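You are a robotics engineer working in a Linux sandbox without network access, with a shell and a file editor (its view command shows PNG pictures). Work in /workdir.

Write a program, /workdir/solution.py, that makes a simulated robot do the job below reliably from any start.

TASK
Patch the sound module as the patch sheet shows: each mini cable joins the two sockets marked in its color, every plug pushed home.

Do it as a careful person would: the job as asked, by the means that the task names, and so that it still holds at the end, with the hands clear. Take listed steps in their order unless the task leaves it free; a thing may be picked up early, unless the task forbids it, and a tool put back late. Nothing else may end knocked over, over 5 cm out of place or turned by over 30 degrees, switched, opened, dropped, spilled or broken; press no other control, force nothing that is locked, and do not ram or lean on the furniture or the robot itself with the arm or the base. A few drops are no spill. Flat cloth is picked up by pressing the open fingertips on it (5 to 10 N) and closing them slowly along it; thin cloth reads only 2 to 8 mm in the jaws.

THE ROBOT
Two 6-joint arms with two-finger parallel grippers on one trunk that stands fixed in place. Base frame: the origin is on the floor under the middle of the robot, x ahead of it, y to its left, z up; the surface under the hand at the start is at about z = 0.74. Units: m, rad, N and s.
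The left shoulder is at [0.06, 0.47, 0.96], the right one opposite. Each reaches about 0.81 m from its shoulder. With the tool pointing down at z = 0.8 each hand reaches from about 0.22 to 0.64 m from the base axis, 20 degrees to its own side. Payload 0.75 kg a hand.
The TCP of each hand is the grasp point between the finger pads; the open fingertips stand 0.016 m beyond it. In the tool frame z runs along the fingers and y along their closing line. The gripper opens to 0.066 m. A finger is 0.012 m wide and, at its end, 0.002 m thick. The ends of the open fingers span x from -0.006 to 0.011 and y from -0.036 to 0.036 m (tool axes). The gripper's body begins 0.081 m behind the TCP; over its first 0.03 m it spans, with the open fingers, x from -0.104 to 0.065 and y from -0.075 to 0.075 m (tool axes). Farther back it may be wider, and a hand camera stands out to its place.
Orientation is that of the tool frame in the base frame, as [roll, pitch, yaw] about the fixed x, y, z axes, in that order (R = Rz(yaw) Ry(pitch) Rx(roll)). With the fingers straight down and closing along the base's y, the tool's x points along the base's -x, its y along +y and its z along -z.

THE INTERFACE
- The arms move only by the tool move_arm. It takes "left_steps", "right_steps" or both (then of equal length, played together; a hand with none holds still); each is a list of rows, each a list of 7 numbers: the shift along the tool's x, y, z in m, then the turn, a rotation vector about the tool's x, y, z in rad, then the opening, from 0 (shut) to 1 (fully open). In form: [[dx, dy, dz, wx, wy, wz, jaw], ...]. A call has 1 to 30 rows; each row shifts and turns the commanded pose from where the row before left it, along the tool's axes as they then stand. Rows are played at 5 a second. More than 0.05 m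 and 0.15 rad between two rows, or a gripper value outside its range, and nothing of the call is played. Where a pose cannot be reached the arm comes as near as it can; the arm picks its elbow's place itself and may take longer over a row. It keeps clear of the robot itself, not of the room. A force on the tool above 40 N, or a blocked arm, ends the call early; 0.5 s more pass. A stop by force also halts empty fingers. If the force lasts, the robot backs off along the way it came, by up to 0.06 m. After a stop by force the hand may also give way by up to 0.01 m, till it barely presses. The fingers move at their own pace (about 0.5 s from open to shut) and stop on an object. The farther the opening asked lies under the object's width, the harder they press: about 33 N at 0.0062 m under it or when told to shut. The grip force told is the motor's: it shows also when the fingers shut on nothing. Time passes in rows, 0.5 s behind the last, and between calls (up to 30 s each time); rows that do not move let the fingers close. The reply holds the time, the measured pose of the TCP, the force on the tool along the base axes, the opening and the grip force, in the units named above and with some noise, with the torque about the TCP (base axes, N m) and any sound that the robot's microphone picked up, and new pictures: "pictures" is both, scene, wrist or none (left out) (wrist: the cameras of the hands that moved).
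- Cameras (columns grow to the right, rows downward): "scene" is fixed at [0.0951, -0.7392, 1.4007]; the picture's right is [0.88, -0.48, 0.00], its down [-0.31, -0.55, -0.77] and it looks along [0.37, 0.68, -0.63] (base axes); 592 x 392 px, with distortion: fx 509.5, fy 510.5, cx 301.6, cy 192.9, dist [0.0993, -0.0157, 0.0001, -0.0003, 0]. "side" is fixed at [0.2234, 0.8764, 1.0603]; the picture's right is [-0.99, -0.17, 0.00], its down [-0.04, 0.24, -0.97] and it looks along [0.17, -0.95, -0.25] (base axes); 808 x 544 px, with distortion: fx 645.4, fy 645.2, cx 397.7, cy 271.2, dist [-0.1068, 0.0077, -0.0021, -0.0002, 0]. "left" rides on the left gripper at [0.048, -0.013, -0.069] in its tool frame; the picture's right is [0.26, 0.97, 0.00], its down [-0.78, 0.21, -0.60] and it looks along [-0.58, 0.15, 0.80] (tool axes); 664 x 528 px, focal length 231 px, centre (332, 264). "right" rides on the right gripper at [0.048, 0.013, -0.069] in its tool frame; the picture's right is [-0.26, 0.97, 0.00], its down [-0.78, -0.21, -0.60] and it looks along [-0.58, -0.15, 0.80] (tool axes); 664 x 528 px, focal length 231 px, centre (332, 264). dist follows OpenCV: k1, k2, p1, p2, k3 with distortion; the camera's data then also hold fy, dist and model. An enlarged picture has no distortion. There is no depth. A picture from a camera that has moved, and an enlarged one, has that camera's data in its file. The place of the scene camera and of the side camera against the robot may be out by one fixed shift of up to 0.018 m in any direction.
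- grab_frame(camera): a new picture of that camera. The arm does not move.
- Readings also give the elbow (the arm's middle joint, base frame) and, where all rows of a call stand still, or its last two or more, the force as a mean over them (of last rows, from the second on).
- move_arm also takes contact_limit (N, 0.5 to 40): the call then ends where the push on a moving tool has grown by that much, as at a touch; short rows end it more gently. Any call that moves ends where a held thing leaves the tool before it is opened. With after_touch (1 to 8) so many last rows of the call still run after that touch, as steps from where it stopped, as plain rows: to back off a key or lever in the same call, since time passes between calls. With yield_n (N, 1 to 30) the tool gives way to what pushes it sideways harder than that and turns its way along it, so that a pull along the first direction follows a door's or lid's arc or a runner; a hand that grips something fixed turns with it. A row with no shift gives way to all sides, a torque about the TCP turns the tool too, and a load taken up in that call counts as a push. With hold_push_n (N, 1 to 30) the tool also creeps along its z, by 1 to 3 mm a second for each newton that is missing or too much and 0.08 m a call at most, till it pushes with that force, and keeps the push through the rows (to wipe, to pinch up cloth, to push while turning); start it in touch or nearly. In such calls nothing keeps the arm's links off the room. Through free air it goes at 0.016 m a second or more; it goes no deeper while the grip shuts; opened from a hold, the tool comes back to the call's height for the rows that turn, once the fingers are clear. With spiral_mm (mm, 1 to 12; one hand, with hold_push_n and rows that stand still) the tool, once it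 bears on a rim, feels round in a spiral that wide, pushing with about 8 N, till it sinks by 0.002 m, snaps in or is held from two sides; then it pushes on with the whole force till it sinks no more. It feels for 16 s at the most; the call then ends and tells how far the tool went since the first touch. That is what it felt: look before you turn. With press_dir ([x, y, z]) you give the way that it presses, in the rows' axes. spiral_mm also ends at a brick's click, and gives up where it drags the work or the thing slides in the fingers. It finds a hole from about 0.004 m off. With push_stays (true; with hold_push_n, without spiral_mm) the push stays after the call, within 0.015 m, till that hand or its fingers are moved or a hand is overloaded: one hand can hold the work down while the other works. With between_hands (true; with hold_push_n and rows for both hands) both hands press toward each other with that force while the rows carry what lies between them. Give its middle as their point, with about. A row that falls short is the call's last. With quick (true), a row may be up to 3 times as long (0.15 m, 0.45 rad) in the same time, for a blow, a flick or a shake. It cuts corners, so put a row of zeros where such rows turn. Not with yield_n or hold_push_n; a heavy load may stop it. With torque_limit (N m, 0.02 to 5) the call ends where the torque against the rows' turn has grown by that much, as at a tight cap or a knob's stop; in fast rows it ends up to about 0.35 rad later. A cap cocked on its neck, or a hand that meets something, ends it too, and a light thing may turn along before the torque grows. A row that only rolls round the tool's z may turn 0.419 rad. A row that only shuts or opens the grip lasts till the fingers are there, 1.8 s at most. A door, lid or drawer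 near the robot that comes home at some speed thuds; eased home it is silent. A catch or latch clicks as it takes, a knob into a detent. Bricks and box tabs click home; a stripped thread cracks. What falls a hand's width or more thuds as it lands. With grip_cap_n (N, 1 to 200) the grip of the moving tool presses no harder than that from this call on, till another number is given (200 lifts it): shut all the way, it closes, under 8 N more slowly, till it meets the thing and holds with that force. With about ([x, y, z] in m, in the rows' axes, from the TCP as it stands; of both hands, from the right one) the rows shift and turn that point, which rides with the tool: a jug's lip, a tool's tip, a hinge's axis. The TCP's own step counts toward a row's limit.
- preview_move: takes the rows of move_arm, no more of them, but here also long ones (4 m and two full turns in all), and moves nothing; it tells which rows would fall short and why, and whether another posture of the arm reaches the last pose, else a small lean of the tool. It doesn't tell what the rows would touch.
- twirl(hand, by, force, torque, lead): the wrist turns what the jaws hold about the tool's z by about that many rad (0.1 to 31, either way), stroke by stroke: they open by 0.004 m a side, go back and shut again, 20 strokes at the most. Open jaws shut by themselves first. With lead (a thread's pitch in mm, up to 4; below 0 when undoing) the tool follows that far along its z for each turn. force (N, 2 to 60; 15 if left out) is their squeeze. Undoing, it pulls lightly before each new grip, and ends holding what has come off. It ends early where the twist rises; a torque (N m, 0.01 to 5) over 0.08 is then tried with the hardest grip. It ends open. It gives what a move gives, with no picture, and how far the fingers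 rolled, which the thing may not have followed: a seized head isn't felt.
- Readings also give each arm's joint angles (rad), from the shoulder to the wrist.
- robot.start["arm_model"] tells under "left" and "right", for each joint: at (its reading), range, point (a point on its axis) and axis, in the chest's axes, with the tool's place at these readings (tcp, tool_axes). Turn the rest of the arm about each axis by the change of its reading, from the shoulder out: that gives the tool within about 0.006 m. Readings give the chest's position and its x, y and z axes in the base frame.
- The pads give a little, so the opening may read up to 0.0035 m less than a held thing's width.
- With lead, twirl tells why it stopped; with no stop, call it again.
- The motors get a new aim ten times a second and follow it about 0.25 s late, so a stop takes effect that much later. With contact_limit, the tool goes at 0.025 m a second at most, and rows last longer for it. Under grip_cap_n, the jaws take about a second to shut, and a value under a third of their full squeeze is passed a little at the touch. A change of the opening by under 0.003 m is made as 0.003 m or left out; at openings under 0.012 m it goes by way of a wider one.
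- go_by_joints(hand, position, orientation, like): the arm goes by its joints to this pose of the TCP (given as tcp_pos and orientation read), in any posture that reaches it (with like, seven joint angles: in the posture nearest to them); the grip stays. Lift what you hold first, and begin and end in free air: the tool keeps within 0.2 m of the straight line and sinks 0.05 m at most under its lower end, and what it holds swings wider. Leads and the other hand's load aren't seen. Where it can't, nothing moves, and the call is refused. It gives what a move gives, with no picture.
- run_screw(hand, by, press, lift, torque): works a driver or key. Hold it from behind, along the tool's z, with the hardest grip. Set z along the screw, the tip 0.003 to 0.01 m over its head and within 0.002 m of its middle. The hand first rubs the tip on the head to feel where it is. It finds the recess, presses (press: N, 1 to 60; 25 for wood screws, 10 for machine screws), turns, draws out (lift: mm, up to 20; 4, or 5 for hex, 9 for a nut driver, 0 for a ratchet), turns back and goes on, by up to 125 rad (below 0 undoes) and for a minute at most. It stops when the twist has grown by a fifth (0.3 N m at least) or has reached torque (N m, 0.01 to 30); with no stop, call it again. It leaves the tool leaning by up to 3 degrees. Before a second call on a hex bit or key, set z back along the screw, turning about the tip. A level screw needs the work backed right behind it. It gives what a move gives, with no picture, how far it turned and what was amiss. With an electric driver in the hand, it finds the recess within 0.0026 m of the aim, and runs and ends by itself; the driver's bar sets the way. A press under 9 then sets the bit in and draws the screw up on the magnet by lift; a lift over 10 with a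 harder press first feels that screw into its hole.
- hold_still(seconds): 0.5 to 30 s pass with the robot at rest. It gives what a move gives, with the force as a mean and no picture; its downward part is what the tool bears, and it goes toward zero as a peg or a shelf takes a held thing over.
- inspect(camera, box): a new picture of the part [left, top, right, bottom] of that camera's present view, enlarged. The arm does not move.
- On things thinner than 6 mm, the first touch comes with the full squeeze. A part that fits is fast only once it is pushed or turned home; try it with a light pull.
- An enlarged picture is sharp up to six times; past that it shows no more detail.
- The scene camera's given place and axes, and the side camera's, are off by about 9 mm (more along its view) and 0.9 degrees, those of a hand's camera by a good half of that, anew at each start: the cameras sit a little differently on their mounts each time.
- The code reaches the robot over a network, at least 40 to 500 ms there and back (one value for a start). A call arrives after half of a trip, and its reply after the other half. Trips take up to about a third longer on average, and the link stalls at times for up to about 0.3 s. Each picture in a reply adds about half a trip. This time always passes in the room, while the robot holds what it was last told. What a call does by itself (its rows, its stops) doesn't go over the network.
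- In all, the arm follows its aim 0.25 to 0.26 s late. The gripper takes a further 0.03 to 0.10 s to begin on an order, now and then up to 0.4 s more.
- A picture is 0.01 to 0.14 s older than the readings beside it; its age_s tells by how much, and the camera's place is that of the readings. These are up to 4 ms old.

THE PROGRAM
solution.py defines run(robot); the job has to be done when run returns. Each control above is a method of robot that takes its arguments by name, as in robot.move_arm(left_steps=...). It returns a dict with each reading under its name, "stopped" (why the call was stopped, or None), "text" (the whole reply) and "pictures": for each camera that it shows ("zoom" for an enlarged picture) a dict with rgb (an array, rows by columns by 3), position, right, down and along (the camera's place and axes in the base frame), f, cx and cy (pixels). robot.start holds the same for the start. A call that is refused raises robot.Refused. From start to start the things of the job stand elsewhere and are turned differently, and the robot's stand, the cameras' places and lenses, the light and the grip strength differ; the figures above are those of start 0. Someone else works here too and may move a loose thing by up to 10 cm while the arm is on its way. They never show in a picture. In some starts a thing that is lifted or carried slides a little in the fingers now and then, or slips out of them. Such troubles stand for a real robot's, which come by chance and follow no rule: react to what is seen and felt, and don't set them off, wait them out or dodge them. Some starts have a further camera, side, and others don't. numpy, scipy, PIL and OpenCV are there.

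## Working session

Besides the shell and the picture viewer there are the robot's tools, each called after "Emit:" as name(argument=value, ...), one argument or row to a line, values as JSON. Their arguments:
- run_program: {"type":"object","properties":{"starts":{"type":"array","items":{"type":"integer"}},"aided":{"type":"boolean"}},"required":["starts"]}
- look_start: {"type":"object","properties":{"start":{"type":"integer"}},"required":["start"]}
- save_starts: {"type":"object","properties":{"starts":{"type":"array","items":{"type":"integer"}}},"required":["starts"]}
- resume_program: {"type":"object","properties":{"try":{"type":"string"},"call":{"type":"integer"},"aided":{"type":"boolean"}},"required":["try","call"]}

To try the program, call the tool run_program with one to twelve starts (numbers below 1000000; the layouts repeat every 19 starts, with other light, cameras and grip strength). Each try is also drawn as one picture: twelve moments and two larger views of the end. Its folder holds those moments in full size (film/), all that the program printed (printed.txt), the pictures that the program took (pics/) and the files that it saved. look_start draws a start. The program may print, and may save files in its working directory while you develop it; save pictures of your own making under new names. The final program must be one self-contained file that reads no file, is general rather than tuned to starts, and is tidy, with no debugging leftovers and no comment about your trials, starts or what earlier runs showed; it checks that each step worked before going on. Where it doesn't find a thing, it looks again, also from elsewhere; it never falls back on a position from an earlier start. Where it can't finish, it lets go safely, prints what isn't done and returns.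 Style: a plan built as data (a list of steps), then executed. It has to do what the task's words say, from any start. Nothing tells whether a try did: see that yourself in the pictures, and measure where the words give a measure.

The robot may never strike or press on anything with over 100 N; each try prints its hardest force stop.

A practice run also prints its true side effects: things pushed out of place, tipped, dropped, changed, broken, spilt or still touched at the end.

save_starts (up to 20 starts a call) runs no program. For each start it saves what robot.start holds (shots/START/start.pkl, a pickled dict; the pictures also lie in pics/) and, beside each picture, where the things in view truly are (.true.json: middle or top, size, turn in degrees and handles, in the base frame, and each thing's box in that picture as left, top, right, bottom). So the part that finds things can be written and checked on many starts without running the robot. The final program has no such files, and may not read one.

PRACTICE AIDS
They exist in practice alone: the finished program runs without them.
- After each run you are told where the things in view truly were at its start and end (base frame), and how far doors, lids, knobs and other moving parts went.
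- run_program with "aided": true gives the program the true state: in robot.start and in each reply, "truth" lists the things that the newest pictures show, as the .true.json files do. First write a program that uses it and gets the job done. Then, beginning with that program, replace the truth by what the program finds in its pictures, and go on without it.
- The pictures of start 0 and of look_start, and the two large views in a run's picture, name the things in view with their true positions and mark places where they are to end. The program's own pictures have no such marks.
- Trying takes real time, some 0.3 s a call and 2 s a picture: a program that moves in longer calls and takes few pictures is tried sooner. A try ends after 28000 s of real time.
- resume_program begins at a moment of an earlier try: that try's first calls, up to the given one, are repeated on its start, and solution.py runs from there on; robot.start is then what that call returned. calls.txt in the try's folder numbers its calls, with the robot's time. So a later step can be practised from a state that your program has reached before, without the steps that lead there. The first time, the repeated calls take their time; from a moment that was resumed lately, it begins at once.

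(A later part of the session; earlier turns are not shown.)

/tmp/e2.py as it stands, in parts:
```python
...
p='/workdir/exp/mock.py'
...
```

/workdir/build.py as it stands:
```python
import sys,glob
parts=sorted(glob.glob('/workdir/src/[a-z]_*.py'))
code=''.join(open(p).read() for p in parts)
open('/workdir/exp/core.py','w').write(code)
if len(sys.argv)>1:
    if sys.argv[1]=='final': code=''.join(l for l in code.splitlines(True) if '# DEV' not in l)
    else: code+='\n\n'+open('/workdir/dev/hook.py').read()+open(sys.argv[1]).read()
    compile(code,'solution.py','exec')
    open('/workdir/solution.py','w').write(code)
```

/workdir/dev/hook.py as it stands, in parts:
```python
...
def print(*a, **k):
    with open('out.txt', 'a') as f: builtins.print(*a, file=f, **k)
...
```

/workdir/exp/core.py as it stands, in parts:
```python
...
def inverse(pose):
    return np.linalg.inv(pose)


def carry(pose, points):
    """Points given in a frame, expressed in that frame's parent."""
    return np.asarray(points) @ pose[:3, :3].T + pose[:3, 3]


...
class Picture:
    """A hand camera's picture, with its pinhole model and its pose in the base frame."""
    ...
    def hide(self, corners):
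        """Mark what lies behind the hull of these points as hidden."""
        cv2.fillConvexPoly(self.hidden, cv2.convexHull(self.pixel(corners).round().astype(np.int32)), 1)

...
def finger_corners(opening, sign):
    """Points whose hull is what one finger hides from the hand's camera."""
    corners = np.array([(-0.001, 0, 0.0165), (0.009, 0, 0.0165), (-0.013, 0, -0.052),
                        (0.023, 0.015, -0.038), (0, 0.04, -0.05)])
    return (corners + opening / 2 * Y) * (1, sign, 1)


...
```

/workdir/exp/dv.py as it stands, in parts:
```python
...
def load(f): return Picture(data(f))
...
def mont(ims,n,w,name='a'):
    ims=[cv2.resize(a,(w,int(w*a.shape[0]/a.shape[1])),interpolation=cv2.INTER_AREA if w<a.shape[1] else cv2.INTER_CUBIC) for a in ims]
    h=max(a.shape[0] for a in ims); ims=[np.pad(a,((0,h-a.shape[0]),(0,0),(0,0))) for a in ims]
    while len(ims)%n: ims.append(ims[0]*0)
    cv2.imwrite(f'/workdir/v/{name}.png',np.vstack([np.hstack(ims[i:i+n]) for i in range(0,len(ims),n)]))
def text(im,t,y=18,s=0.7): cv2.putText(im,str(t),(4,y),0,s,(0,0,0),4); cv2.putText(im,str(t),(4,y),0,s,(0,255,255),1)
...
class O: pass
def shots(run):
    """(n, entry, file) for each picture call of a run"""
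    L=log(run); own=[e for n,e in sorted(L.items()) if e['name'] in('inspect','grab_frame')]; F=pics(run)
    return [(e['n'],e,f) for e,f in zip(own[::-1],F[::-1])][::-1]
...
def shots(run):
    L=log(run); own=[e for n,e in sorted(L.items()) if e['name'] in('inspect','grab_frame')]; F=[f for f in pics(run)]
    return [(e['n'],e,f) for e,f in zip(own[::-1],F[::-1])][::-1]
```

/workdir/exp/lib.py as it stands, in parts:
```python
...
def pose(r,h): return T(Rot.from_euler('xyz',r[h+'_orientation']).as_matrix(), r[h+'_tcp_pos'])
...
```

```bash
cd /workdir && cat exp/lg.sh; cat exp/dv.py; for s in 59 61 62 63 64 65 66 67 68 69 70 71; do echo "$s: snaps $(grep -c 'HEARD.*snap' runs/034_start$s/out.txt) push_home $(grep -c '] push_home' runs/034_start$s/out.txt) $(grep -h HEARD runs/034_start$s/out.txt | grep -v snap | awk '{$1="";$2="";print}' | sort | uniq -c | tr '\n' ' ')"; done; cat runs/034_start64/printed.txt | head; tail -3 runs/034_start64/calls.txt
```

```text
#!/bin/bash
cut -c1-${W:-130} /workdir/runs/$1/out.txt | sed -E 's/ cpu=[0-9]+ w=[0-9:]+//; s/ +/ /g' | grep -v -E "^ (${X:-zzz}|option|aim|feel)" 
import sys; sys.path.insert(0,'/workdir/exp')
from core import *; import json,glob,pickle,time
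np.set_printoptions(precision=4, suppress=True, linewidth=170)
def data(f):
    d=json.load(open(f[:-4]+'.json')); d['rgb']=cv2.imread(f)[:,:,::-1].copy(); return d
def load(f): return Picture(data(f))
def pics(run): return [f for f in sorted(glob.glob(f'/workdir/runs/{run}/pics/*.png')) if '/000_' not in f]
def dots(im,U,col=(0,255,0),r=1):
    for u in np.reshape(U,(-1,2)):
        if abs(u).max()<3000: cv2.circle(im,tuple(np.round(u*8).astype(int)),int(8*r),col,-1,cv2.LINE_AA,3)
def mont(ims,n,w,name='a'):
    ims=[cv2.resize(a,(w,int(w*a.shape[0]/a.shape[1])),interpolation=cv2.INTER_AREA if w<a.shape[1] else cv2.INTER_CUBIC) for a in ims]
    h=max(a.shape[0] for a in ims); ims=[np.pad(a,((0,h-a.shape[0]),(0,0),(0,0))) for a in ims]
    while len(ims)%n: ims.append(ims[0]*0)
    cv2.imwrite(f'/workdir/v/{name}.png',np.vstack([np.hstack(ims[i:i+n]) for i in range(0,len(ims),n)]))
def text(im,t,y=18,s=0.7): cv2.putText(im,str(t),(4,y),0,s,(0,0,0),4); cv2.putText(im,str(t),(4,y),0,s,(0,255,255),1)
def log(run):
    out=[]; f=open(f'/workdir/runs/{run}/log.pkl','rb')
    while True:
        try: out.append(pickle.load(f))
        except EOFError: return {e['n']:e for e in out}
def drawplug(im,p,plug,col=(0,255,0),r=1.5):
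    dots(im,p.pixel(plug_outline(plug)[0]),col,r); dots(im,p.pixel(plug[:3,3]),(255,255,0),2)
class O: pass
def shots(run):
    """(n, entry, file) for each picture call of a run"""
    L=log(run); own=[e for n,e in sorted(L.items()) if e['name'] in('inspect','grab_frame')]; F=pics(run)
    return [(e['n'],e,f) for e,f in zip(own[::-1],F[::-1])][::-1]
def seen(e,f):
    a=O(); vars(a).update([a for a in e['arms'] if a['name']==e['kw']['camera']][0]); p=load(f); p.pose=a.pose@a.mount
    if a.grip: g=O(); vars(g).update(a.grip); a.grip=g
    for sign in [-a.side] if a.grip else [-1,1]: p.hide(carry(inverse(a.mount),finger_corners(a.opening,sign)))
    return a,p
def ang(g): return np.degrees(np.arctan2(g[:2,2],g[2,2])).round(1)
def shots(run):
    L=log(run); own=[e for n,e in sorted(L.items()) if e['name'] in('inspect','grab_frame')]; F=[f for f in pics(run)]
    return [(e['n'],e,f) for e,f in zip(own[::-1],F[::-1])][::-1]
59: snaps 12 push_home 12 
61: snaps 12 push_home 13 
62: snaps 12 push_home 12 
63: snaps 12 push_home 13 
64: snaps 12 push_home 12 
65: snaps 12 push_home 13 
66: snaps 2 push_home 2 
67: snaps 12 push_home 12 
68: snaps 12 push_home 12 
69: snaps 12 push_home 12 
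70: snaps 12 push_home 13 
71: snaps 12 push_home 12 
697 1280.0 s inspect
698 1284.3 s inspect
699 1288.7 s move_arm
```

```bash
cd /workdir && for x in "64 (0, 1)" "65 (0, 4)" "68 (1, 4)"; do s=${x%% *}; k=${x#* }; echo "=== $s $k"; awk -v k="$k" 'index($0,"] enter")&&index($0,k){p=1} p&&/\] (pick|hover|look_over)/{p=0} p' runs/034_start$s/out.txt | cut -c1-190; done
```

```text
=== 64 (0, 1)
[342 t=647 cpu=74 w=08:44:28] enter ('left', (0, 1), 48)
   grip 1.17 gain 0.05 back 26.0 depth 2.6 [61.  -1.7]
   pin [ 0.4 -3.9 28.7] [-0.2 -0.3] 165 0.7 [-2.9  3.3  1.3] 3
   grip 1.03 gain 0.03 back 26.1 depth 3.0 [58.9 -2. ]
   pin [-0.  -0.8  7.7] [-0.4 -0. ] 181 0.82 [ 1.  -1.6  0.6] 4
   crossing 0
    try -0.3 [0. 0. 0.] 1.5
      aim [ 1.5 -1.2] 7.7 [  0.   21.7  -0.   25.    8.4 -13.3] 0.95
   grip 1.01 gain 0.04 back 26.1 depth 2.8 [59.6 -2.8]
   pin [ 1.  -1.2  8.3] [-0.2 -0.3] 186 0.83 [-1.3  1.7  3. ] 5
      aim [ 0.6 -0.9] 8.3 [ 0.  19.5 -0.  12.8  2.7 -6.2] 0.95
   grip 1.0 gain 0.05 back 25.9 depth 2.2 [61.2 -2.1]
   pin [ 3.1 -3.3 10.9] [ 0.5 -0.7] 187 0.81 [0.2 0.3 1.3] 6
      aim [-1.   0.6] 8.9 [  0.   17.9  -0.  -15.1  -6.7   8.2] 0.95
   grip 1.02 gain 0.05 back 25.9 depth 2.3 [59.6 -2.9]
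   pin [ 1.7 -2.5  8.3] [-0.3 -0.6] 189 0.83 [-1.1  1.6  1. ] 7
      aim [-0.1  0.4] 8.1 [ 0.  16.3  0.  -3.5  0.3  1.4] 0.95
   standing 0.95 [-0.7 -0.1 -3.1] [-2.2  1. ] rim 2.9 held [ 0.1 -0.3 -3. ] [-1.6  0.9  4.3]
   drive 5 False [-0.3  0.4 -5. ] [-3.2  0.6  2.4]
   standing 1.0 [ 0.2 -0.1 -6.4] [0.5 1. ] rim 6.4 held [-0.  -0.2 -6.5] [-3.2  0.6  2.4]
[356 t=667 cpu=76 w=08:48:27] push_home ('left', (0, 1), 48)
[357 t=670 cpu=76 w=08:48:52] take_standing ('left', (0, 1), 48)
   standing 1.29 [ 0.5  0.  -7. ] [-0.9  1.1] rim 6.5 held [ 0.5  1.8 -6.7] [-0.8 -0.1 -2.5]
   regrip [-0.4 -0.1  0.9]
   shut 0.0097 [-2.2  2.1  0.6]
   drive 30 False [-0.7  0.  -7.3] [-3.   2.7  5. ]
   standing 0.98 [ -0.4   0.1 -13. ] [-0.9 -0.8] rim 12.9 held [ -0.5  -0.5 -12.9] [-3.   2.7  5. ]
[365 t=682 cpu=77 w=08:51:05] take_standing ('left', (0, 1), 48)
   standing 1.11 [ -0.5   0.1 -12.7] [0.3 0. ] rim 13.0 held [-0.6 -1.7 -8.5] [ 3.5 -3.3 -2.8]
   regrip [-0.3  1.8 -1.4]
   HEARD 370 heard: snap
   shut 0.0095 [-0.2  1.2 -0.7]
   standing 0.96 [ -1.5   0.4 -12.8] [-3.2  1.6] rim 12.8 held [  1.1   0.4 -12.7] [-0.2  1.2 -0.7]
=== 65 (0, 4)
[234 t=361 cpu=57 w=08:21:38] enter ('left', (0, 4), 48)
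   grip 1.03 gain 0.05 back 31.2 depth 10.0 [50.8  1. ]
   pin [-9.1  4.7 61.1] [-0.4 -2. ] 171 0.87 [ 1.1 28.3 -5.6] 2
   grip 0.97 gain 0.07 back 31.2 depth 10.0 [50.7  1.2]
   pin [-5.8 -6.2 18.8] [ 0.  -0.7] 162 0.73 [-1.6 30.2  0.4] 2
   grip 0.96 gain 0.07 back 31.1 depth 9.7 [51.   1.3]
   pin [-5.3 -5.1 11.8] [ 0.5 -0.3] 149 0.68 [ 1.5 14.2  1.3] 2
   grip 0.98 gain 0.06 back 31.0 depth 9.7 [51.1  1.2]
   pin [-5.8 -3.2  7.9] [ 0.1 -0.2] 143 0.66 [ 4.6 -1.9 -3.5] 2
   crossing 0
    try -0.3 [0. 0. 0.] 1.5
      aim [6.2 1.6] 7.9 [  0.   15.9  -0.   67.    6.4 -77.1] 1.14
   grip 0.98 gain 0.09 back 31.2 depth 10.3 [50.7  1. ]
   pin [-2.  -3.6 12.3] [ 0.8 -1.2] 155 0.69 [ 3.4  2.3 -3.9] 2
      aim [2.7 1. ] 12.3 [  0.   19.    0.   27.8   4.9 -32.9] 1.14
   grip 1.0 gain 0.09 back 30.7 depth 8.7 [51.5  0.7]
   pin [ 0.7 -4.5 17. ] [ 1.3 -2.1] 168 0.74 [ 5.5 -2.8 -4.3] 2
      aim [0.3 0.9] 16.4 [ 0.  22.8 -0.  -1.3  5.9 -2.7] 1.14
   grip 0.98 gain 0.07 back 31.1 depth 9.7 [50.7  1. ]
   pin [-0.6 -4.6 16.9] [ 0.9 -2.2] 167 0.75 [ 3.4  0.1 -3.5] 2
      aim [1.6 1.1] 16.9 [  0.   24.1   0.   13.6   6.2 -18.5] 1.14
   grip 1.0 gain 0.07 back 30.9 depth 9.4 [51.3  0.9]
   pin [-0.7 -4.1 17.9] [ 1.1 -2.1] 163 0.74 [ 2.6  0.3 -4.2] 2
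      aim [1.8 0.4] 17.9 [  0.   26.7  -0.   19.4   1.7 -21.4] 1.14
   grip 0.99 gain 0.07 back 31.1 depth 9.8 [50.8  1.2]
   pin [ 0.6 -4.5 20.1] [ 1.5 -2.6] 171 0.75 [ 2.   0.6 -3.3] 2
      aim [0.6 0.3] 20.1 [ 0.  28.4 -0.   6.2  1.5 -7.4] 1.14
   standing 0.83 [-2.6 -3.5  1. ] [ 0.5 -1.6] rim -0.8 held [-2.6 -3.   1.2] [1.2 6.  1.8]
    try -0.3 [-0.7  0.7  0.6] 1.9
      aim [1.7 3.7] -1.0 [  0.   -1.4  -0.    0.3  22.5 -16.1] 1.14
   grip 1.01 gain 0.1 back 31.0 depth 9.4 [51.2  0.9]
   pin [-1.9 -4.5 11.3] [ 2.1 -1.9] 159 0.71 [ 1.7  1.6 -1.5] 2
      aim [1.7 2.9] 9.7 [  0.   13.5   0.    4.9  17.6 -17.4] 1.14
   grip 0.99 gain 0.08 back 31.1 depth 9.7 [51.1  1. ]
   pin [-1.9 -3.8 12.6] [ 2. -2.] 160 0.69 [ 0.1  8.5 -1. ] 2
      aim [1.8 1.9] 12.0 [  0.   16.8  -0.   12.2  11.2 -20.4] 1.14
   grip 0.99 gain 0.09 back 30.9 depth 9.3 [51.6  1. ]
   pin [-1.9 -3.7 14. ] [ 2.1 -2. ] 161 0.71 [ 0.2 11.2 -0.9] 2
      aim [1.9 1.5] 13.5 [  0.   19.4   0.   14.9   8.9 -21.5] 1.14
   grip 0.97 gain 0.08 back 30.8 depth 9.2 [52.6  0.6]
   pin [-1.1 -4.2 16.2] [ 2.2 -2.7] 171 0.76 [-0.4 10.9 -0.3] 2
      aim [1.2 1.5] 15.5 [  0.   21.6  -0.    6.    8.9 -12.4] 1.14
   grip 1.0 gain 0.09 back 30.9 depth 9.6 [51.2  0.5]
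   pin [-1.  -4.4 17.9] [ 2.3 -3. ] 176 0.78 [ 0.1  9.8 -0.5] 2
      aim [1.2 1.4] 17.3 [  0.   24.1  -0.    7.    8.1 -12.9] 1.14
   grip 1.02 gain 0.1 back 30.2 depth 6.9 [52.7  0.4]
   pin [-1.9 -4.4 18.5] [ 2.1 -3.1] 171 0.76 [ 1.8  6.4 -1. ] 2
      aim [2.2 1.2] 18.0 [  0.   26.5  -0.   19.    7.3 -24.2] 1.14
   standing 0.67 [-5.1 -4.9  0.6] [-1.1 -1.9] rim -0.0 held [-5.  -4.2  1.1] [-1.6 14.7  2.7]
   unsure 0.93 0.004
    try -1.5 [-0.8  0.7  0.6] 2.2
      aim [3.  5.6] -1.3 [  0.   -1.8   0.    3.9  33.8 -28.5] 1.14
   grip 1.02 gain 0.12 back 31.0 depth 9.6 [51.2  0.6]
   pin [-1.6 -6.7 16.5] [ 2.4 -3.5] 180 0.78 [ 0.3 14.7 -0.8] 2
      aim [0.7 4.7] 12.4 [  0.   17.2  -0.  -19.6  28.6  -1.4] 1.14
   grip 0.98 gain 0.1 back 30.7 depth 9.0 [52.1  0.3]
   pin [-4.4 -4.3 17.3] [ 1.4 -3. ] 185 0.79 [-0.2 11.4 -0.4] 2
      aim [3.5 2.1] 16.7 [  0.   25.6   0.   28.8  12.1 -37.1] 1.14
   grip 1.01 gain 0.11 back 31.1 depth 10.0 [50.7  0.3]
   pin [-3.8 -3.9 18.1] [ 2.1 -3.2] 174 0.74 [ 1.   2.7 -1.1] 2
      aim [2.9 1.5] 17.5 [  0.   26.7  -0.   25.4   8.9 -31.1] 1.14
   grip 1.01 gain 0.13 back 31.5 depth 11.1 [50.5  0.4]
   pin [-2.2 -4.6 21. ] [ 2.5 -4.1] 181 0.79 [ 3.  -2.8 -2.2] 2
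      aim [1.5 1.7] 20.5 [  0.   28.8   0.    8.    9.8 -14.9] 1.14
   grip 1.01 gain 0.11 back 31.4 depth 10.6 [50.6  0.5]
   pin [-3.4 -4.3 20.4] [ 2.8 -4.3] 175 0.76 [ 2.9 -2.8 -2.3] 2
      aim [2.6 1.5] 19.9 [  0.   29.9  -0.   21.8   8.8 -27.1] 1.14
   grip 1.03 gain 0.13 back 31.2 depth 10.2 [50.9  0.2]
   pin [-4.5 -3.7 20.8] [ 3.1 -4.4] 181 0.78 [-0.2  5.  -0.5] 2
      aim [3.8 0.8] 20.2 [  0.   33.1   0.   38.4   5.2 -39.3] 1.14
   standing 0.52 [-2.8 -5.3 -2.2] [ 3.3 -4.1] rim 3.0 held [-8.1 -1.4 -0.1] [-1.1  4.6  3.4]
   unsure 0.7 0.004
    try 0.9 [ 0.1 -0.1 -0.1] 1.5
      aim [8.9 0.9] -0.0 [  0.   12.4   0.   98.    7.3 -95.9] 1.14
   grip 1.02 gain 0.13 back 30.8 depth 8.9 [52.   0.3]
   pin [-6.3 -3.6 11.5] [ 3.7 -3.8] 169 0.71 [ 1.1 -3.8 -1.2] 2
      aim [7.9 0.3] 11.6 [  0.   27.9  -0.   89.8   3.8 -85.6] 1.14
   grip 0.99 gain 0.1 back 31.1 depth 9.5 [51.4  0.3]
   pin [ 0.4 -5.3 18.9] [ 5.4 -5.5] 183 0.81 [-0.3  2.4 -0.3] 2
      aim [1.7 0.4] 19.0 [  0.   28.8   0.   17.2   3.3 -17.8] 1.14
   grip 0.97 gain 0.15 back 31.1 depth 9.7 [51.4  0.1]
   pin [ 1.7 -5.4 19.8] [ 5.6 -6.1] 191 0.83 [ 3.1 -3.9 -1.9] 2
      aim [0.4 0.4] 19.9 [ 0.  27.9 -0.   1.7  2.5 -3.5] 1.14
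   standing 0.91 [-2.3 -3.2 -0.6] [-0.8 -1.6] rim 0.8 held [-1.1 -3.3  0.1] [-1.   4.2  4.5]
   grip 0.86 gain 0.1 back 31.4 depth 10.6 [50.5  0.1]
   pin [ 2.4  0.3 33.6] [ 0.3 -0.3] 172 0.84 [-2.7 11.5  2. ] 2
   grip 0.96 gain 0.13 back 31.3 depth 10.5 [50.5 -0.1]
   pin [-0.6 -1.5  9.8] [0.3 0. ] 156 0.69 [-2.9 11.3  1.4] 2
   crossing 0
    try -0.3 [-0.1  0.1  0.1] 1.5
      aim [ 0.9 -0.6] 9.8 [ 0.  15.3  0.   9.5 -4.2 -6.6] 1.17
   grip 0.95 gain 0.14 back 32.0 depth 12.0 [49.3 -0.1]
   pin [-0.4 -2.   9.7] [ 0.3 -0. ] 152 0.67 [-1.1  3.4  1.9] 2
      aim [ 0.7 -0. ] 9.6 [ 0.  14.2  0.   6.4 -0.6 -6. ] 1.17
   standing 0.9 [-0.5 -0.3 -3.2] [ 0.9 -1.4] rim 3.6 held [ 0.1  0.2 -3.6] [-2.   6.1  4.5]
   drive 5 False [ 0.3  0.2 -4.4] [-4.9 11.8  3.5]
   standing 0.9 [-2.2  0.8 -6.6] [-3.9  1.2] rim 6.8 held [ 0.9 -0.4 -7.3] [-4.9 11.8  3.5]
[301 t=434 cpu=72 w=08:32:44] push_home ('left', (0, 4), 48)
   SHORT 302 n: row 2 (row 2: joint 2 at its end (1 is at the shoulder); short by 0.023 m and 0.035 rad)
   drive 30 False [-0.3  0.5 -6.7] [  3.3 -12.9   2. ]
   standing 0.85 [-0.6 -0.4 -9.3] [-1.2 -2. ] rim 9.5 held [ 0.9  0.  -9.6] [  3.3 -12.9   2. ]
[305 t=439 cpu=73 w=08:33:37] take_standing ('left', (0, 4), 48)
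   standing 0.88 [-0.4 -0.  -9.8] [-1.5 -0.5] rim 9.7 held [  0.    7.5 -21.1] [  3.  -11.3  -3.3]
   regrip [-3.4 -3.1  0.6]
   SHORT 310 n: row 1 (row 1: joint 2 at its end (1 is at the shoulder); short by 0.008 m and 0.017 rad)
blue: a move ended early (it fell short)
[310 t=443 cpu=74 w=08:34:14] recover blue
=== 68 (1, 4)
[384 t=596 cpu=85 w=08:39:25] enter ('right', (1, 4), 48)
   grip 1.15 gain 0.07 back 35.3 depth 9.7 [51.7 -3.3]
   pin [ 0.7  3.  29.4] [-0.5  0. ] 128 0.78 [-2.2 -2.9  1.7] 3
   grip 1.21 gain 0.07 back 35.0 depth 8.9 [52.3 -3.1]
   pin [-1.1 -0.2  7.8] [-0.6  0.6] 133 0.8 [0.5 0.1 2.2] 4
   crossing 0
    try -0.3 [0. 0. 0.] 1.5
      aim [2.1 2.4] 7.8 [  0.   23.7   0.  -51.1   9.9  35.8] 1.01
   grip 1.24 gain 0.02 back 35.1 depth 9.4 [52.  -3.1]
   pin [ 0.9  4.  10.3] [0.4 1.1] 128 0.78 [-1.4 -2.5  2.4] 5
      aim [ 0.5 -1.1] 10.3 [ 0.  20.8  0.   9.4  4.  -3.5] 1.01
   grip 1.23 gain 0.0 back 35.1 depth 9.2 [52.4 -3. ]
   pin [ 2.5  3.5 10.8] [0.5 1.3] 129 0.8 [-0.1 -1.4  2.2] 6
      aim [-1.  -0.4] 9.4 [  0.   19.    0.   13.5  -6.  -10.6] 1.01
   grip 1.19 gain 0.02 back 35.2 depth 9.6 [52.1 -3. ]
   pin [1.2 1.4 8.6] [-0.1  0.9] 133 0.8 [0.8 0.5 1. ] 7
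      aim [0.  1.1] 8.6 [  0.   18.8   0.  -14.3  -0.7   7.9] 1.01
   grip 1.21 gain 0.01 back 35.1 depth 9.4 [52.3 -3. ]
   pin [1.1 3.2 9.3] [-0.1  1.2] 131 0.8 [-0.2 -0.9  1.5] 8
      aim [ 0.2 -0.5] 9.2 [ 0.  18.7  0.   4.8  1.6 -2. ] 1.01
   standing 1.16 [ 0.6  0.2 -3.6] [ 0.2 -0.2] rim 3.4 held [ 0.1 -0.  -3.5] [-1.8 -1.5  4.6]
   drive 5 False [-0.1 -0.2 -4.5] [-1.5  0.1  4.5]
   standing 1.16 [ 0.5  0.3 -8. ] [ 0.7 -0.2] rim 7.9 held [ 1.   0.4 -8.3] [-1.5  0.1  4.5]
[400 t=616 cpu=88 w=08:41:29] push_home ('right', (1, 4), 48)
   HEARD 401 heard: snap
   drive 30 True [-0.6 -0.4 -5.7] [-1.9 -3.   5.1]
   standing 0.97 [ -0.8  -0.3 -14.1] [-0.9 -0.1] rim 14.3 held [  0.6  -0.3 -13.1] [-1.9 -3.   5.1]
```

```bash
cd /workdir && cat >> exp/dv.py <<'EOF'
def jshots(run):
    """n -> raw picture dict (rgb still JPEG)"""
    out={}; f=open(f'/workdir/runs/{run}/shots.pkl','rb')
    while True:
        try: e=pickle.load(f); out[e['n']]=e
        except EOFError: return out
def bgr(e): return cv2.imdecode(np.frombuffer(e['rgb'],np.uint8),1)
def jseen(L,S,n):
    e=L[n]; a=O(); vars(a).update([a for a in e['arms'] if a['name']==e['kw']['camera']][0]); p=Picture(dict(S[n],rgb=bgr(S[n])[:,:,::-1].copy())); p.pose=a.pose@a.mount
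    if a.grip: g=O(); vars(g).update(a.grip); a.grip=g
    if e['name']=='inspect':
        for sign in [-a.side] if a.grip else [-1,1]: p.hide(carry(inverse(a.mount),finger_corners(a.opening,sign)))
    return a,p
EOF
cat > exp/v.py <<'EOF'
from dv import *
# v.py RUN cols width n1 n2 ... (a-b for ranges)
run=sys.argv[1]; cols,w=int(sys.argv[2]),int(sys.argv[3]); S=jshots(run); ns=[]
for a in sys.argv[4:]:
    if '-' in a: lo,hi=map(int,a.split('-')); ns+=[n for n in sorted(S) if lo<=n<=hi]
    else: ns.append(int(a))
ims=[]
for n in ns:
    im=bgr(S[n]); im=cv2.resize(im,(w,int(w*im.shape[0]/im.shape[1])),interpolation=cv2.INTER_AREA); text(im,f"{n} {S[n]['cam']}"); ims.append(im)
mont(ims,cols,w); print(ns)
EOF
python3 build.py >/dev/null; cd exp; python3 v.py 034_start64 3 600 358-374; cd ..; awk '/\[310 t=443/{p=1} p' runs/034_start65/out.txt | grep -v aim | head -50 | cut -c1-170
```

```text
[359, 361, 364, 367, 369, 371]
[310 t=443 cpu=74 w=08:34:14] recover blue
[312 t=446 cpu=74 w=08:34:33] hover ('right', (0, 4), 48)
   hover 1.22 [ 1.03  0.38  2.33 -1.96  0.59  2.6 ]
   panel [-16.8 -11.5  -5.1] 310 0.77
[314 t=450 cpu=75 w=08:34:42] push_home ('right', (0, 4), 48)
[314 t=450 cpu=75 w=08:34:42] take_standing ('right', (0, 4), 48)
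   standing 1.06 [-0.3 -0.3 -9.9] [-2.9 -2.8] rim 9.4 held [-1.5 -0.1 -9.5] [-0.4  1.2  2.4]
   regrip [-1.3  1.5 -1.3]
   shut 0.0099 [-0.5  1.3 -0.2]
   drive 30 False [-0.3 -0.8 -4.8] [-5.2 -0.3 10.3]
   standing 0.89 [ -1.1  -0.5 -10.3] [-3.7  1.1] rim 10.0 held [  0.6   1.4 -11.3] [-5.2 -0.3 10.3]
[322 t=459 cpu=76 w=08:35:41] take_standing ('right', (0, 4), 48)
   standing 1.01 [ -0.7   0.3 -11. ] [-4.3 -0.2] rim 10.5 held [-0.5  0.1 -8.4] [ 2.3  3.5 -3.7]
   regrip [-0.3  1.2 -1.4]
   shut 0.0099 [1.1 1.3 0.1]
   drive 34 False [-0.4 -0.7 -3. ] [-1.7  1.7  5.5]
   standing 0.83 [ -0.7  -0.4 -11.2] [-2.5  1.3] rim 11.0 held [  0.8   0.9 -12.1] [-1.7  1.7  5.5]
[330 t=469 cpu=78 w=08:36:49] take_standing ('right', (0, 4), 48)
   standing 0.99 [ -0.2   0.2 -11.9] [-2.  0.] rim 11.5 held [-0.1  0.4 -7.3] [ 2.4  3.2 -3.9]
   regrip [-0.7 -0.2 -1.6]
   shut 0.0096 [ 2.7  1.1 -0.6]
   HEARD 336 heard: snap
   drive 37 True [-0.4 -0.3 -2.5] [-1.1 -1.5  6.2]
   standing 0.76 [ -0.9  -0.4 -12.9] [-1.6  0.8] rim 13.0 held [  0.5  -0.1 -13.4] [-1.1 -1.5  6.2]
[340 t=481 cpu=79 w=08:38:03] pick red
      option right 4.9 0.19 0
      option right 0.4 0.0 0
   pick [inf, 4.9, inf, 0.37] right [ 0.344 -0.377  0.74 ] 85.0 0.024499999999999997
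   flanks 0.0 0.0
   over [  1.7  -2.7 -39. ] [ 0.3431 -0.3777  0.7419] [-1.   -0.06 -0.01] [0.6 0.  1.8]
   over [-1.  -0.5  0.3] [ 0.3436 -0.3783  0.7426] [-1.   -0.06  0.  ] [ 0.8 -0.2  2.3]
   touch 10.7 short 4.0 0.7563 [-7.6 -1.4 20.1]
   neighbour 0.0169
   touch 8.4 short 2.0 0.7565 [-5.4  0.  10.6]
   shut 0.0099 [ 2.   0.4 -3.5]
   resting [0. 0. 0.] 180 0.8 [-0.1  0.6 -0.8  0.1  0.8 -0.1] 0.034
[356 t=500 cpu=82 w=08:38:52] swivel right
   swivel 0.0095 47.6 [-10.1  -2.5  13.1]
   grip 0.92 gain 0.35 back 26.2 depth 3.1 [58.2  0.8]
[361 t=508 cpu=82 w=08:39:26] lift right
[363 t=517 cpu=82 w=08:40:00] take_hanging left
   approach -10 28 0.051 [-0.55 -0.08  1.83 -0.94  1.05  0.78] [0.332 0.02  0.973] [ 0. -0. -1.]
   approach -10 28 0.048 [-0.59 -0.08  1.87 -0.89  0.96  0.72] [0.334 0.067 0.987] [-0.    0.04 -1.  ]
   home [-57.7   1.7  54.2] 0.8 [-0.01  0.05 -1.  ] [ 4.6 -3.3  1.7]
   home [-12.6   4.3  13.2] 1.1 [-0.02  0.06 -1.  ] [-3.4  3.2 -1.2]
   home [-1.1  2.2  2.4] 3.3 [-0.03  0.09 -1.  ] [-2.5  3.5 -0.9]
   shut 0.0096 [-0.3  0.1  0.5]
   grip 1.38 gain 0.81 back 34.3 depth 9.0 [53.4 -1.4]
[376 t=534 cpu=85 w=08:41:06] spread
   grip 1.29 gain 0.04 back 34.2 depth 8.6 [54.5 -1.7]
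```

View /workdir/v/a.png

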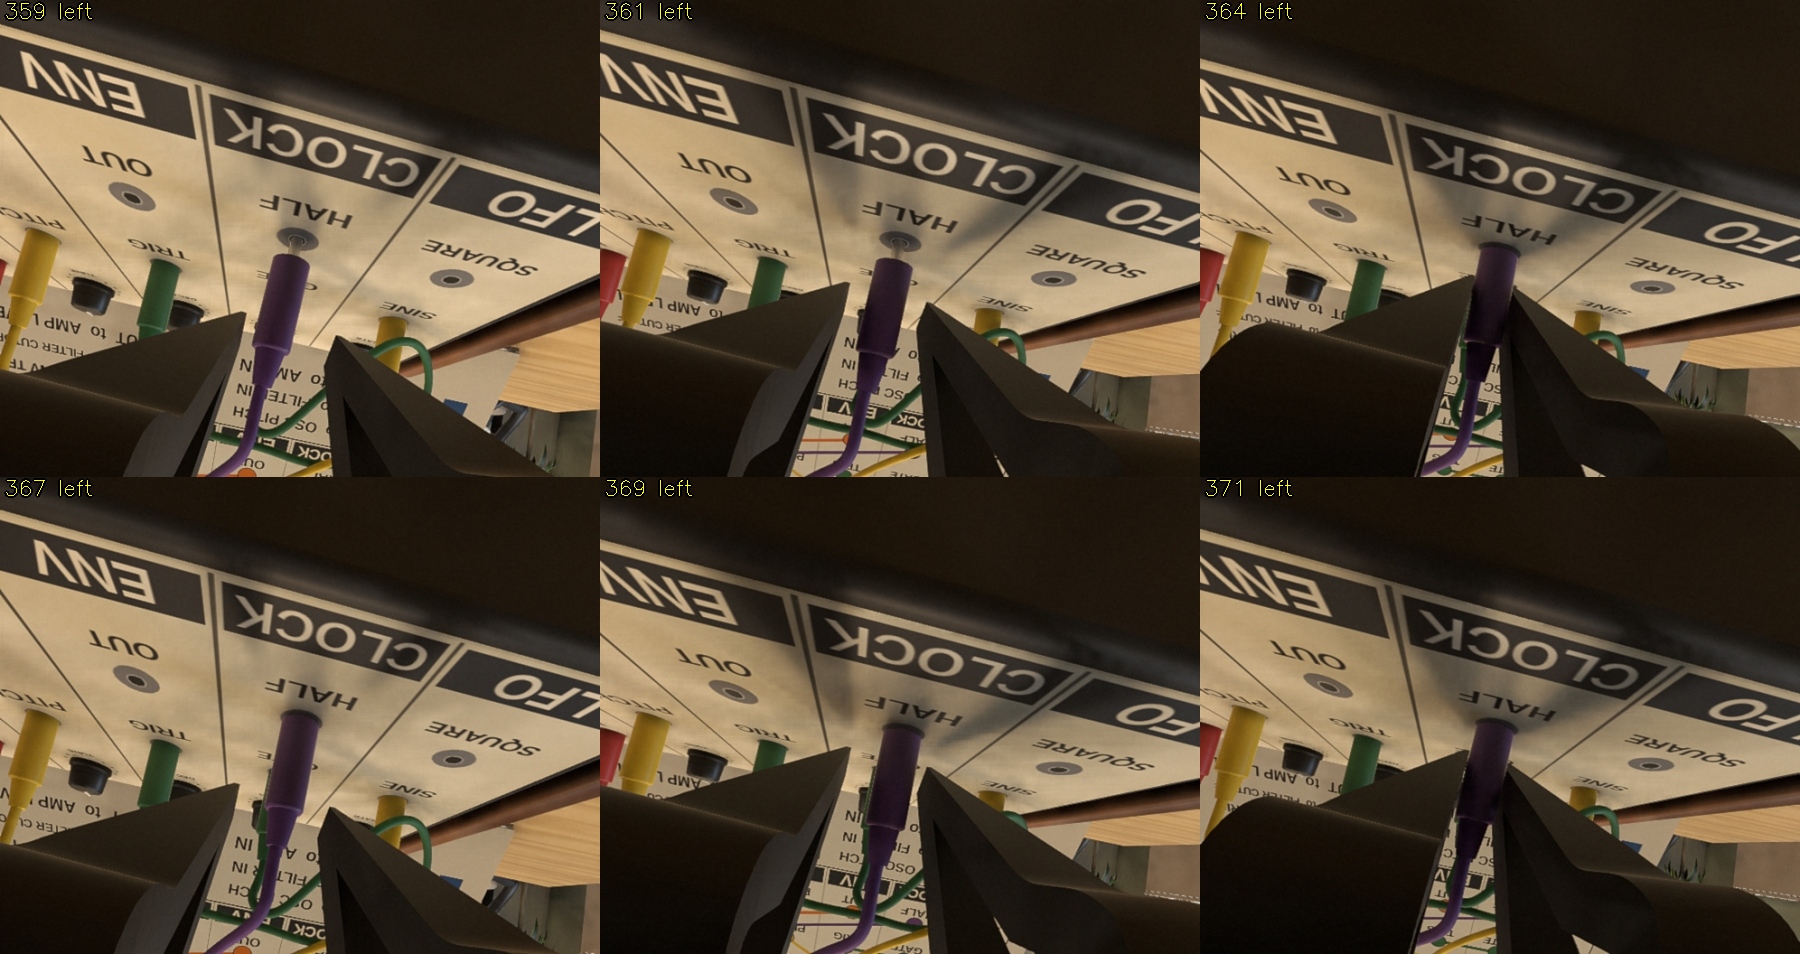

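```bash
cd /workdir && for s in 59 61 62 63 64 65 66 67 68 69 70 71; do echo -n "$s: "; awk '/\] push_home/{k=$6 $7 $8} /HEARD.*snap/{h=1} h&&/standing/{ match($0,/rim [-0-9.]+/); r=substr($0,RSTART+4,RLENGTH-4); match($0,/held \[[^]]*\]/); s=substr($0,RSTART,RLENGTH); n=split(s,a," "); gsub(/[^a-z0-9]/,"",k); printf "%s%s %s/%s  ", substr(k,1,1),substr(k,length(k)-1), r, substr(a[n],2,4); h=0}' runs/034_start$s/out.txt; echo; done; cd exp; python3 v.py 034_start68 3 600 399-403 415-420 596 597 598
```

```text
59: l11 14.2/  r12 14.3/17.4  l10 13.8/14.3  r13 14.1/14.9  r24 14.3/14.]  l03 14.1/14.6  r14 14.3/  l01 14.4/14.9  r25 14.5/14.4  l04 14.3/16.1  r15 14.5/15.5  l02 14.4/16.1  
61: l11 14.3/15.1  r12 14.4/14.6  l10 13.9/15.9  r13 14.0/19.7  r24 14.5/14.9  l03 14.3/15.2  l01 14.3/14.2  r14 14.2/14.1  r25 14.6/15.3  l04 13.1/19.2  r15 14.1/14.5  l02 14.3/15.6  
62: r12 14.2/15.4  l11 14.3/13.8  l10 14.1/14.2  r13 14.2/  r24 14.3/16.8  l03 14.6/15.3  l01 14.6/14.8  r14 14.2/15.4  r25 14.4/16.8  l04 14.3/15.2  r15 13.9/18.1  l02 7.3/  
63: r12 14.6/16.]  l11 14.4/14.1  l10 14.1/15.3  r13 14.0/21.7  r24 14.4/  l03 14.2/14.8  l01 14.4/14.8  r14 14.3/18.2  r25 2.4/  l04 14.4/18.3  r15 14.0/18.3  l02 14.3/17.8  
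64: r12 14.1/15.8  l11 14.3/14.5  l10 12.6/14.5  r13 14.0/16.8  r24 14.3/15.2  l03 14.3/  l01 12.8/12.7  r14 14.3/15.9  r25 14.5/14.3  l04 14.5/15.8  r15 14.0/15.5  l02 14.2/14.4  
65: l11 14.4/  r12 14.3/14.5  l10 13.8/14.5  r13 14.1/15.2  r25 14.4/16.5  r04 13.0/13.4  r24 14.4/14.7  l03 14.6/14.7  l01 14.7/15.3  r14 14.3/  r15 14.0/14.6  l02 14.2/14.5  
66: l11 14.4/17.2  r12 14.4/14.8  
67: l11 14.2/13.7  r12 14.3/14.6  l10 13.8/14.3  r13 14.1/15.6  r24 14.4/15.4  l03 14.4/14.3  l01 14.5/14.6  r14 14.3/15.9  r25 14.5/14.9  l04 14.3/  r15 13.7/17.7  l02 14.4/14.3  
68: l11 14.3/  r12 14.3/15.7  l10 14.1/14.3  r13 13.4/13.9  r24 14.4/  l03 14.3/21.4  l01 14.4/15.8  r14 14.3/13.1  l04 14.4/14.2  r25 13.9/  r15 14.1/  l02 14.4/16.1  
69: l11 14.3/17.3  r12 14.3/16.7  l10 14.0/18.7  r13 14.0/  l01 14.5/14.3  r14 14.2/14.9  l04 14.3/14.8  r25 14.4/17.6  r24 13.8/17.5  l03 14.5/15.4  r15 10.6/16.4  l02 14.5/16.9  
70: l11 14.3/15.3  r12 14.3/18.4  l10 14.1/14.6  r13 14.0/17.6  r24 14.3/14.9  l03 14.5/15.9  l01 14.6/  r14 14.1/17.8  r25 14.6/17.5  l04 12.9/18.6  r15 14.0/16.7  l02 6.7/19.3  
71: l11 14.5/17.2  r12 14.2/17.7  l10 13.8/15.3  r13 14.1/16.2  r24 14.3/16.5  l03 14.4/15.4  l01 14.7/15.2  r14 14.3/16.7  l04 14.3/16.1  r25 14.3/16.3  r15 14.5/16.4  l02 14.8/15.7  Traceback (most recent call last):
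  File "/workdir/exp/v.py", line 9, in <module>
    im=bgr(S[n]); im=cv2.resize(im,(w,int(w*im.shape[0]/im.shape[1])),interpolation=cv2.INTER_AREA); text(im,f"{n} {S[n]['cam']}"); ims.append(im)
           ~^^^
KeyError: 598
```

```bash
cd /workdir/exp; python3 v.py 034_start68 3 600 399-403 596 597; awk '/\[400 t=616/{p=1} p' ../runs/034_start68/out.txt | grep -vE "aim|option" | grep -E "^\[|standing|drive|HEARD|over" | cut -c1-150 | head -70
```

```text
[400, 402, 596, 597]
[400 t=616 cpu=88 w=08:41:29] push_home ('right', (1, 4), 48)
   HEARD 401 heard: snap
   drive 30 True [-0.6 -0.4 -5.7] [-1.9 -3.   5.1]
   standing 0.97 [ -0.8  -0.3 -14.1] [-0.9 -0.1] rim 14.3 held [  0.6  -0.3 -13.1] [-1.9 -3.   5.1]
[405 t=624 cpu=89 w=08:42:05] pick blue
   over [ -4.6  -2.2 -39.4] [ 0.23   -0.2405  0.7418] [-0.96  0.3   0.  ] [1.1 1.5 2.3]
   over [1.7 1.2 2. ] [ 0.2292 -0.2407  0.7432] [-0.96  0.29 -0.01] [0.6 0.8 1.9]
[416 t=638 cpu=92 w=08:42:40] swivel right
[421 t=647 cpu=92 w=08:43:22] lift right
[424 t=660 cpu=92 w=08:44:25] take_hanging left
[441 t=680 cpu=95 w=08:46:12] spread
[444 t=687 cpu=96 w=08:46:58] hover ('left', (0, 4), 48)
   hover 9.23 [-1.32  0.8   1.5   1.53  0.56 -1.98]
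[446 t=692 cpu=97 w=08:47:29] enter ('left', (0, 4), 48)
   standing 1.12 [ 0.4 -0.5 -2.5] [-2.3  3.1] rim 1.8 held [ 1.6 -2.  -2.6] [0.2 2.  2.3]
   drive 5 False [-1.1  1.5 -5.4] [ 2.  -3.6  0.7]
   standing 1.19 [-0.1 -0.  -7.4] [-1.3  1.6] rim 7.2 held [ 0.3 -0.5 -7.3] [ 2.  -3.6  0.7]
[456 t=706 cpu=99 w=08:49:26] push_home ('left', (0, 4), 48)
   drive 30 False [-0.1  0.4 -6.7] [ 1.  -2.4  3.6]
   standing 1.15 [-0.8  0.3 -9.5] [-1.5  1.1] rim 9.5 held [-0.1 -0.1 -9.5] [ 1.  -2.4  3.6]
[460 t=711 cpu=100 w=08:50:08] take_standing ('left', (0, 4), 48)
   standing 1.28 [ 0.7 -0.3 -9.7] [0.9 0.3] rim 9.6 held [ -8.6   1.2 -19.1] [ 1.  -5.9 -2.4]
   HEARD 468 heard: snap
   drive 34 True [ 0.7  0.6 -5. ] [ 2.8 -6.6  1.7]
   standing 0.96 [ -2.    0.8 -14.2] [-3.5 -0.1] rim 14.4 held [ -1.5  -1.3 -14.2] [ 2.8 -6.6  1.7]
[473 t=726 cpu=101 w=08:51:45] hover ('right', (2, 5), 48)
   hover 2.48 [ 0.43  0.57  2.13  1.9   0.88 -2.67]
[476 t=734 cpu=102 w=08:52:56] enter ('right', (2, 5), 48)
   standing 1.18 [-0.1  1.1 -1.9] [-2.1  0.3] rim 1.7 held [-0.3  0.9 -1.9] [0.  0.1 2.9]
   drive 5 False [-0.6 -0.4 -6.1] [-0.9  1.6  0.9]
   standing 1.15 [-0.1  1.6 -6.3] [-1.6  1.6] rim 6.2 held [-0.2  1.4 -6.4] [-0.9  1.6  0.9]
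[486 t=748 cpu=105 w=08:54:44] push_home ('right', (2, 5), 48)
[487 t=751 cpu=105 w=08:54:54] take_standing ('right', (2, 5), 48)
   standing 1.37 [-0.4 -0.7 -6.3] [-2. -1.] rim 6.4 held [  1.1  -2.7 -10.9] [-0.1  0.5 -3.2]
   HEARD 495 heard: snap
   drive 30 True [ 0.1 -0.1 -7.2] [-6.3 -9.1  7.1]
   standing 0.89 [  0.   -2.  -13.8] [-1.5 -3.9] rim 13.9 held [ -0.4   0.6 -18. ] [-6.3 -9.1  7.1]
[499 t=765 cpu=107 w=08:55:44] pick orange
   over [ -0.3  -4.5 -38. ] [ 0.2675 -0.3292  0.7433] [-0.9   0.44  0.01] [-0.3  0.6  1.8]
   over [ 1.4 -1.9 -0.3] [ 0.2668 -0.3298  0.7433] [-0.9   0.44 -0.01] [1.2 0.9 2. ]
[512 t=783 cpu=110 w=08:56:24] swivel right
[517 t=792 cpu=110 w=08:57:01] lift right
[520 t=805 cpu=110 w=08:57:56] take_hanging left
[533 t=822 cpu=113 w=08:59:16] spread
[536 t=829 cpu=114 w=08:59:51] hover ('right', (1, 5), 48)
   hover 3.16 [ 0.52  0.51  2.23  1.99  0.79 -2.7 ]
[538 t=836 cpu=115 w=09:00:24] enter ('right', (1, 5), 48)
   standing 0.87 [-0.2  1.8 -0.2] [-2.5  2.7] rim 0.1 held [-0.2  1.3 -0.3] [-3.2 -5.2  6.5]
   standing 0.84 [ 0.4  0.1 -0.6] [-4.3 -1.1] rim 0.2 held [ 0.7  1.1 -0.6] [-2.  -4.5  5.9]
   standing 0.82 [ 0.7  0.1 -2.7] [-3.3  1. ] rim 2.7 held [ 0.5 -0.2 -2.9] [-2.6 -4.8  5.6]
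   drive 5 False [-1.6  0.2 -5.1] [ 3.1 -0.6  0.3]
   standing 0.82 [ 0.2  0.7 -6.6] [-2.6  1.2] rim 6.5 held [ 0.1  0.3 -6.7] [ 3.1 -0.6  0.3]
[564 t=872 cpu=123 w=09:05:45] push_home ('right', (1, 5), 48)
[565 t=874 cpu=123 w=09:06:00] take_standing ('right', (1, 5), 48)
   standing 0.93 [-0.4 -1.1 -6.6] [-3.8 -2.4] rim 6.5 held [ 1.8  1.6 -4.7] [-0.6  0.1 -1.9]
   HEARD 571 heard: snap
   drive 30 True [-0.  -0.8 -6.8] [-0.3  0.8 -0.6]
   standing 0.68 [  0.   -0.8 -14.1] [ 0.  -1.5] rim 14.1 held [ -0.4  -0.6 -14. ] [-0.3  0.8 -0.6]
[575 t=887 cpu=125 w=09:07:19] hover ('left', (0, 2), 48)
   hover 4.46 [-1.35  0.76  1.55  1.12  0.98 -2.12]
[578 t=894 cpu=126 w=09:08:22] enter ('left', (0, 2), 48)
   standing 0.94 [ 2.4  0.8 -3.9] [4.  0.2] rim 3.8 held [ 0.2 -0.  -3.9] [-1.8  2.6  3.2]
   drive 5 False [-0.2 -0.5 -4.1] [-4.7 11.6  4.1]
   standing 0.93 [-0.2  0.2 -9.1] [-2.9 -0.4] rim 8.6 held [ 0.6 -0.2 -9. ] [-4.7 11.6  4.1]
[588 t=909 cpu=129 w=09:10:22] push_home ('left', (0, 2), 48)
   HEARD 589 heard: snap
   drive 30 True [-0.5 -0.2 -5. ] [-0.7  3.   7.8]
   standing 0.79 [ -1.    0.1 -14.3] [-1.2 -0.1] rim 14.4 held [ -0.3  -0.1 -16.1] [-0.7  3.   7.8]
[594 t=918 cpu=130 w=09:11:34] look_over
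   over [0.0, 0.0, 0.0, 0.0, 0.0, 0.0, 0.0, 0.04, 0.0, 0.0, 0.0, 0.0] (np.int64(317), np.float64(0.7605927356354191))
```

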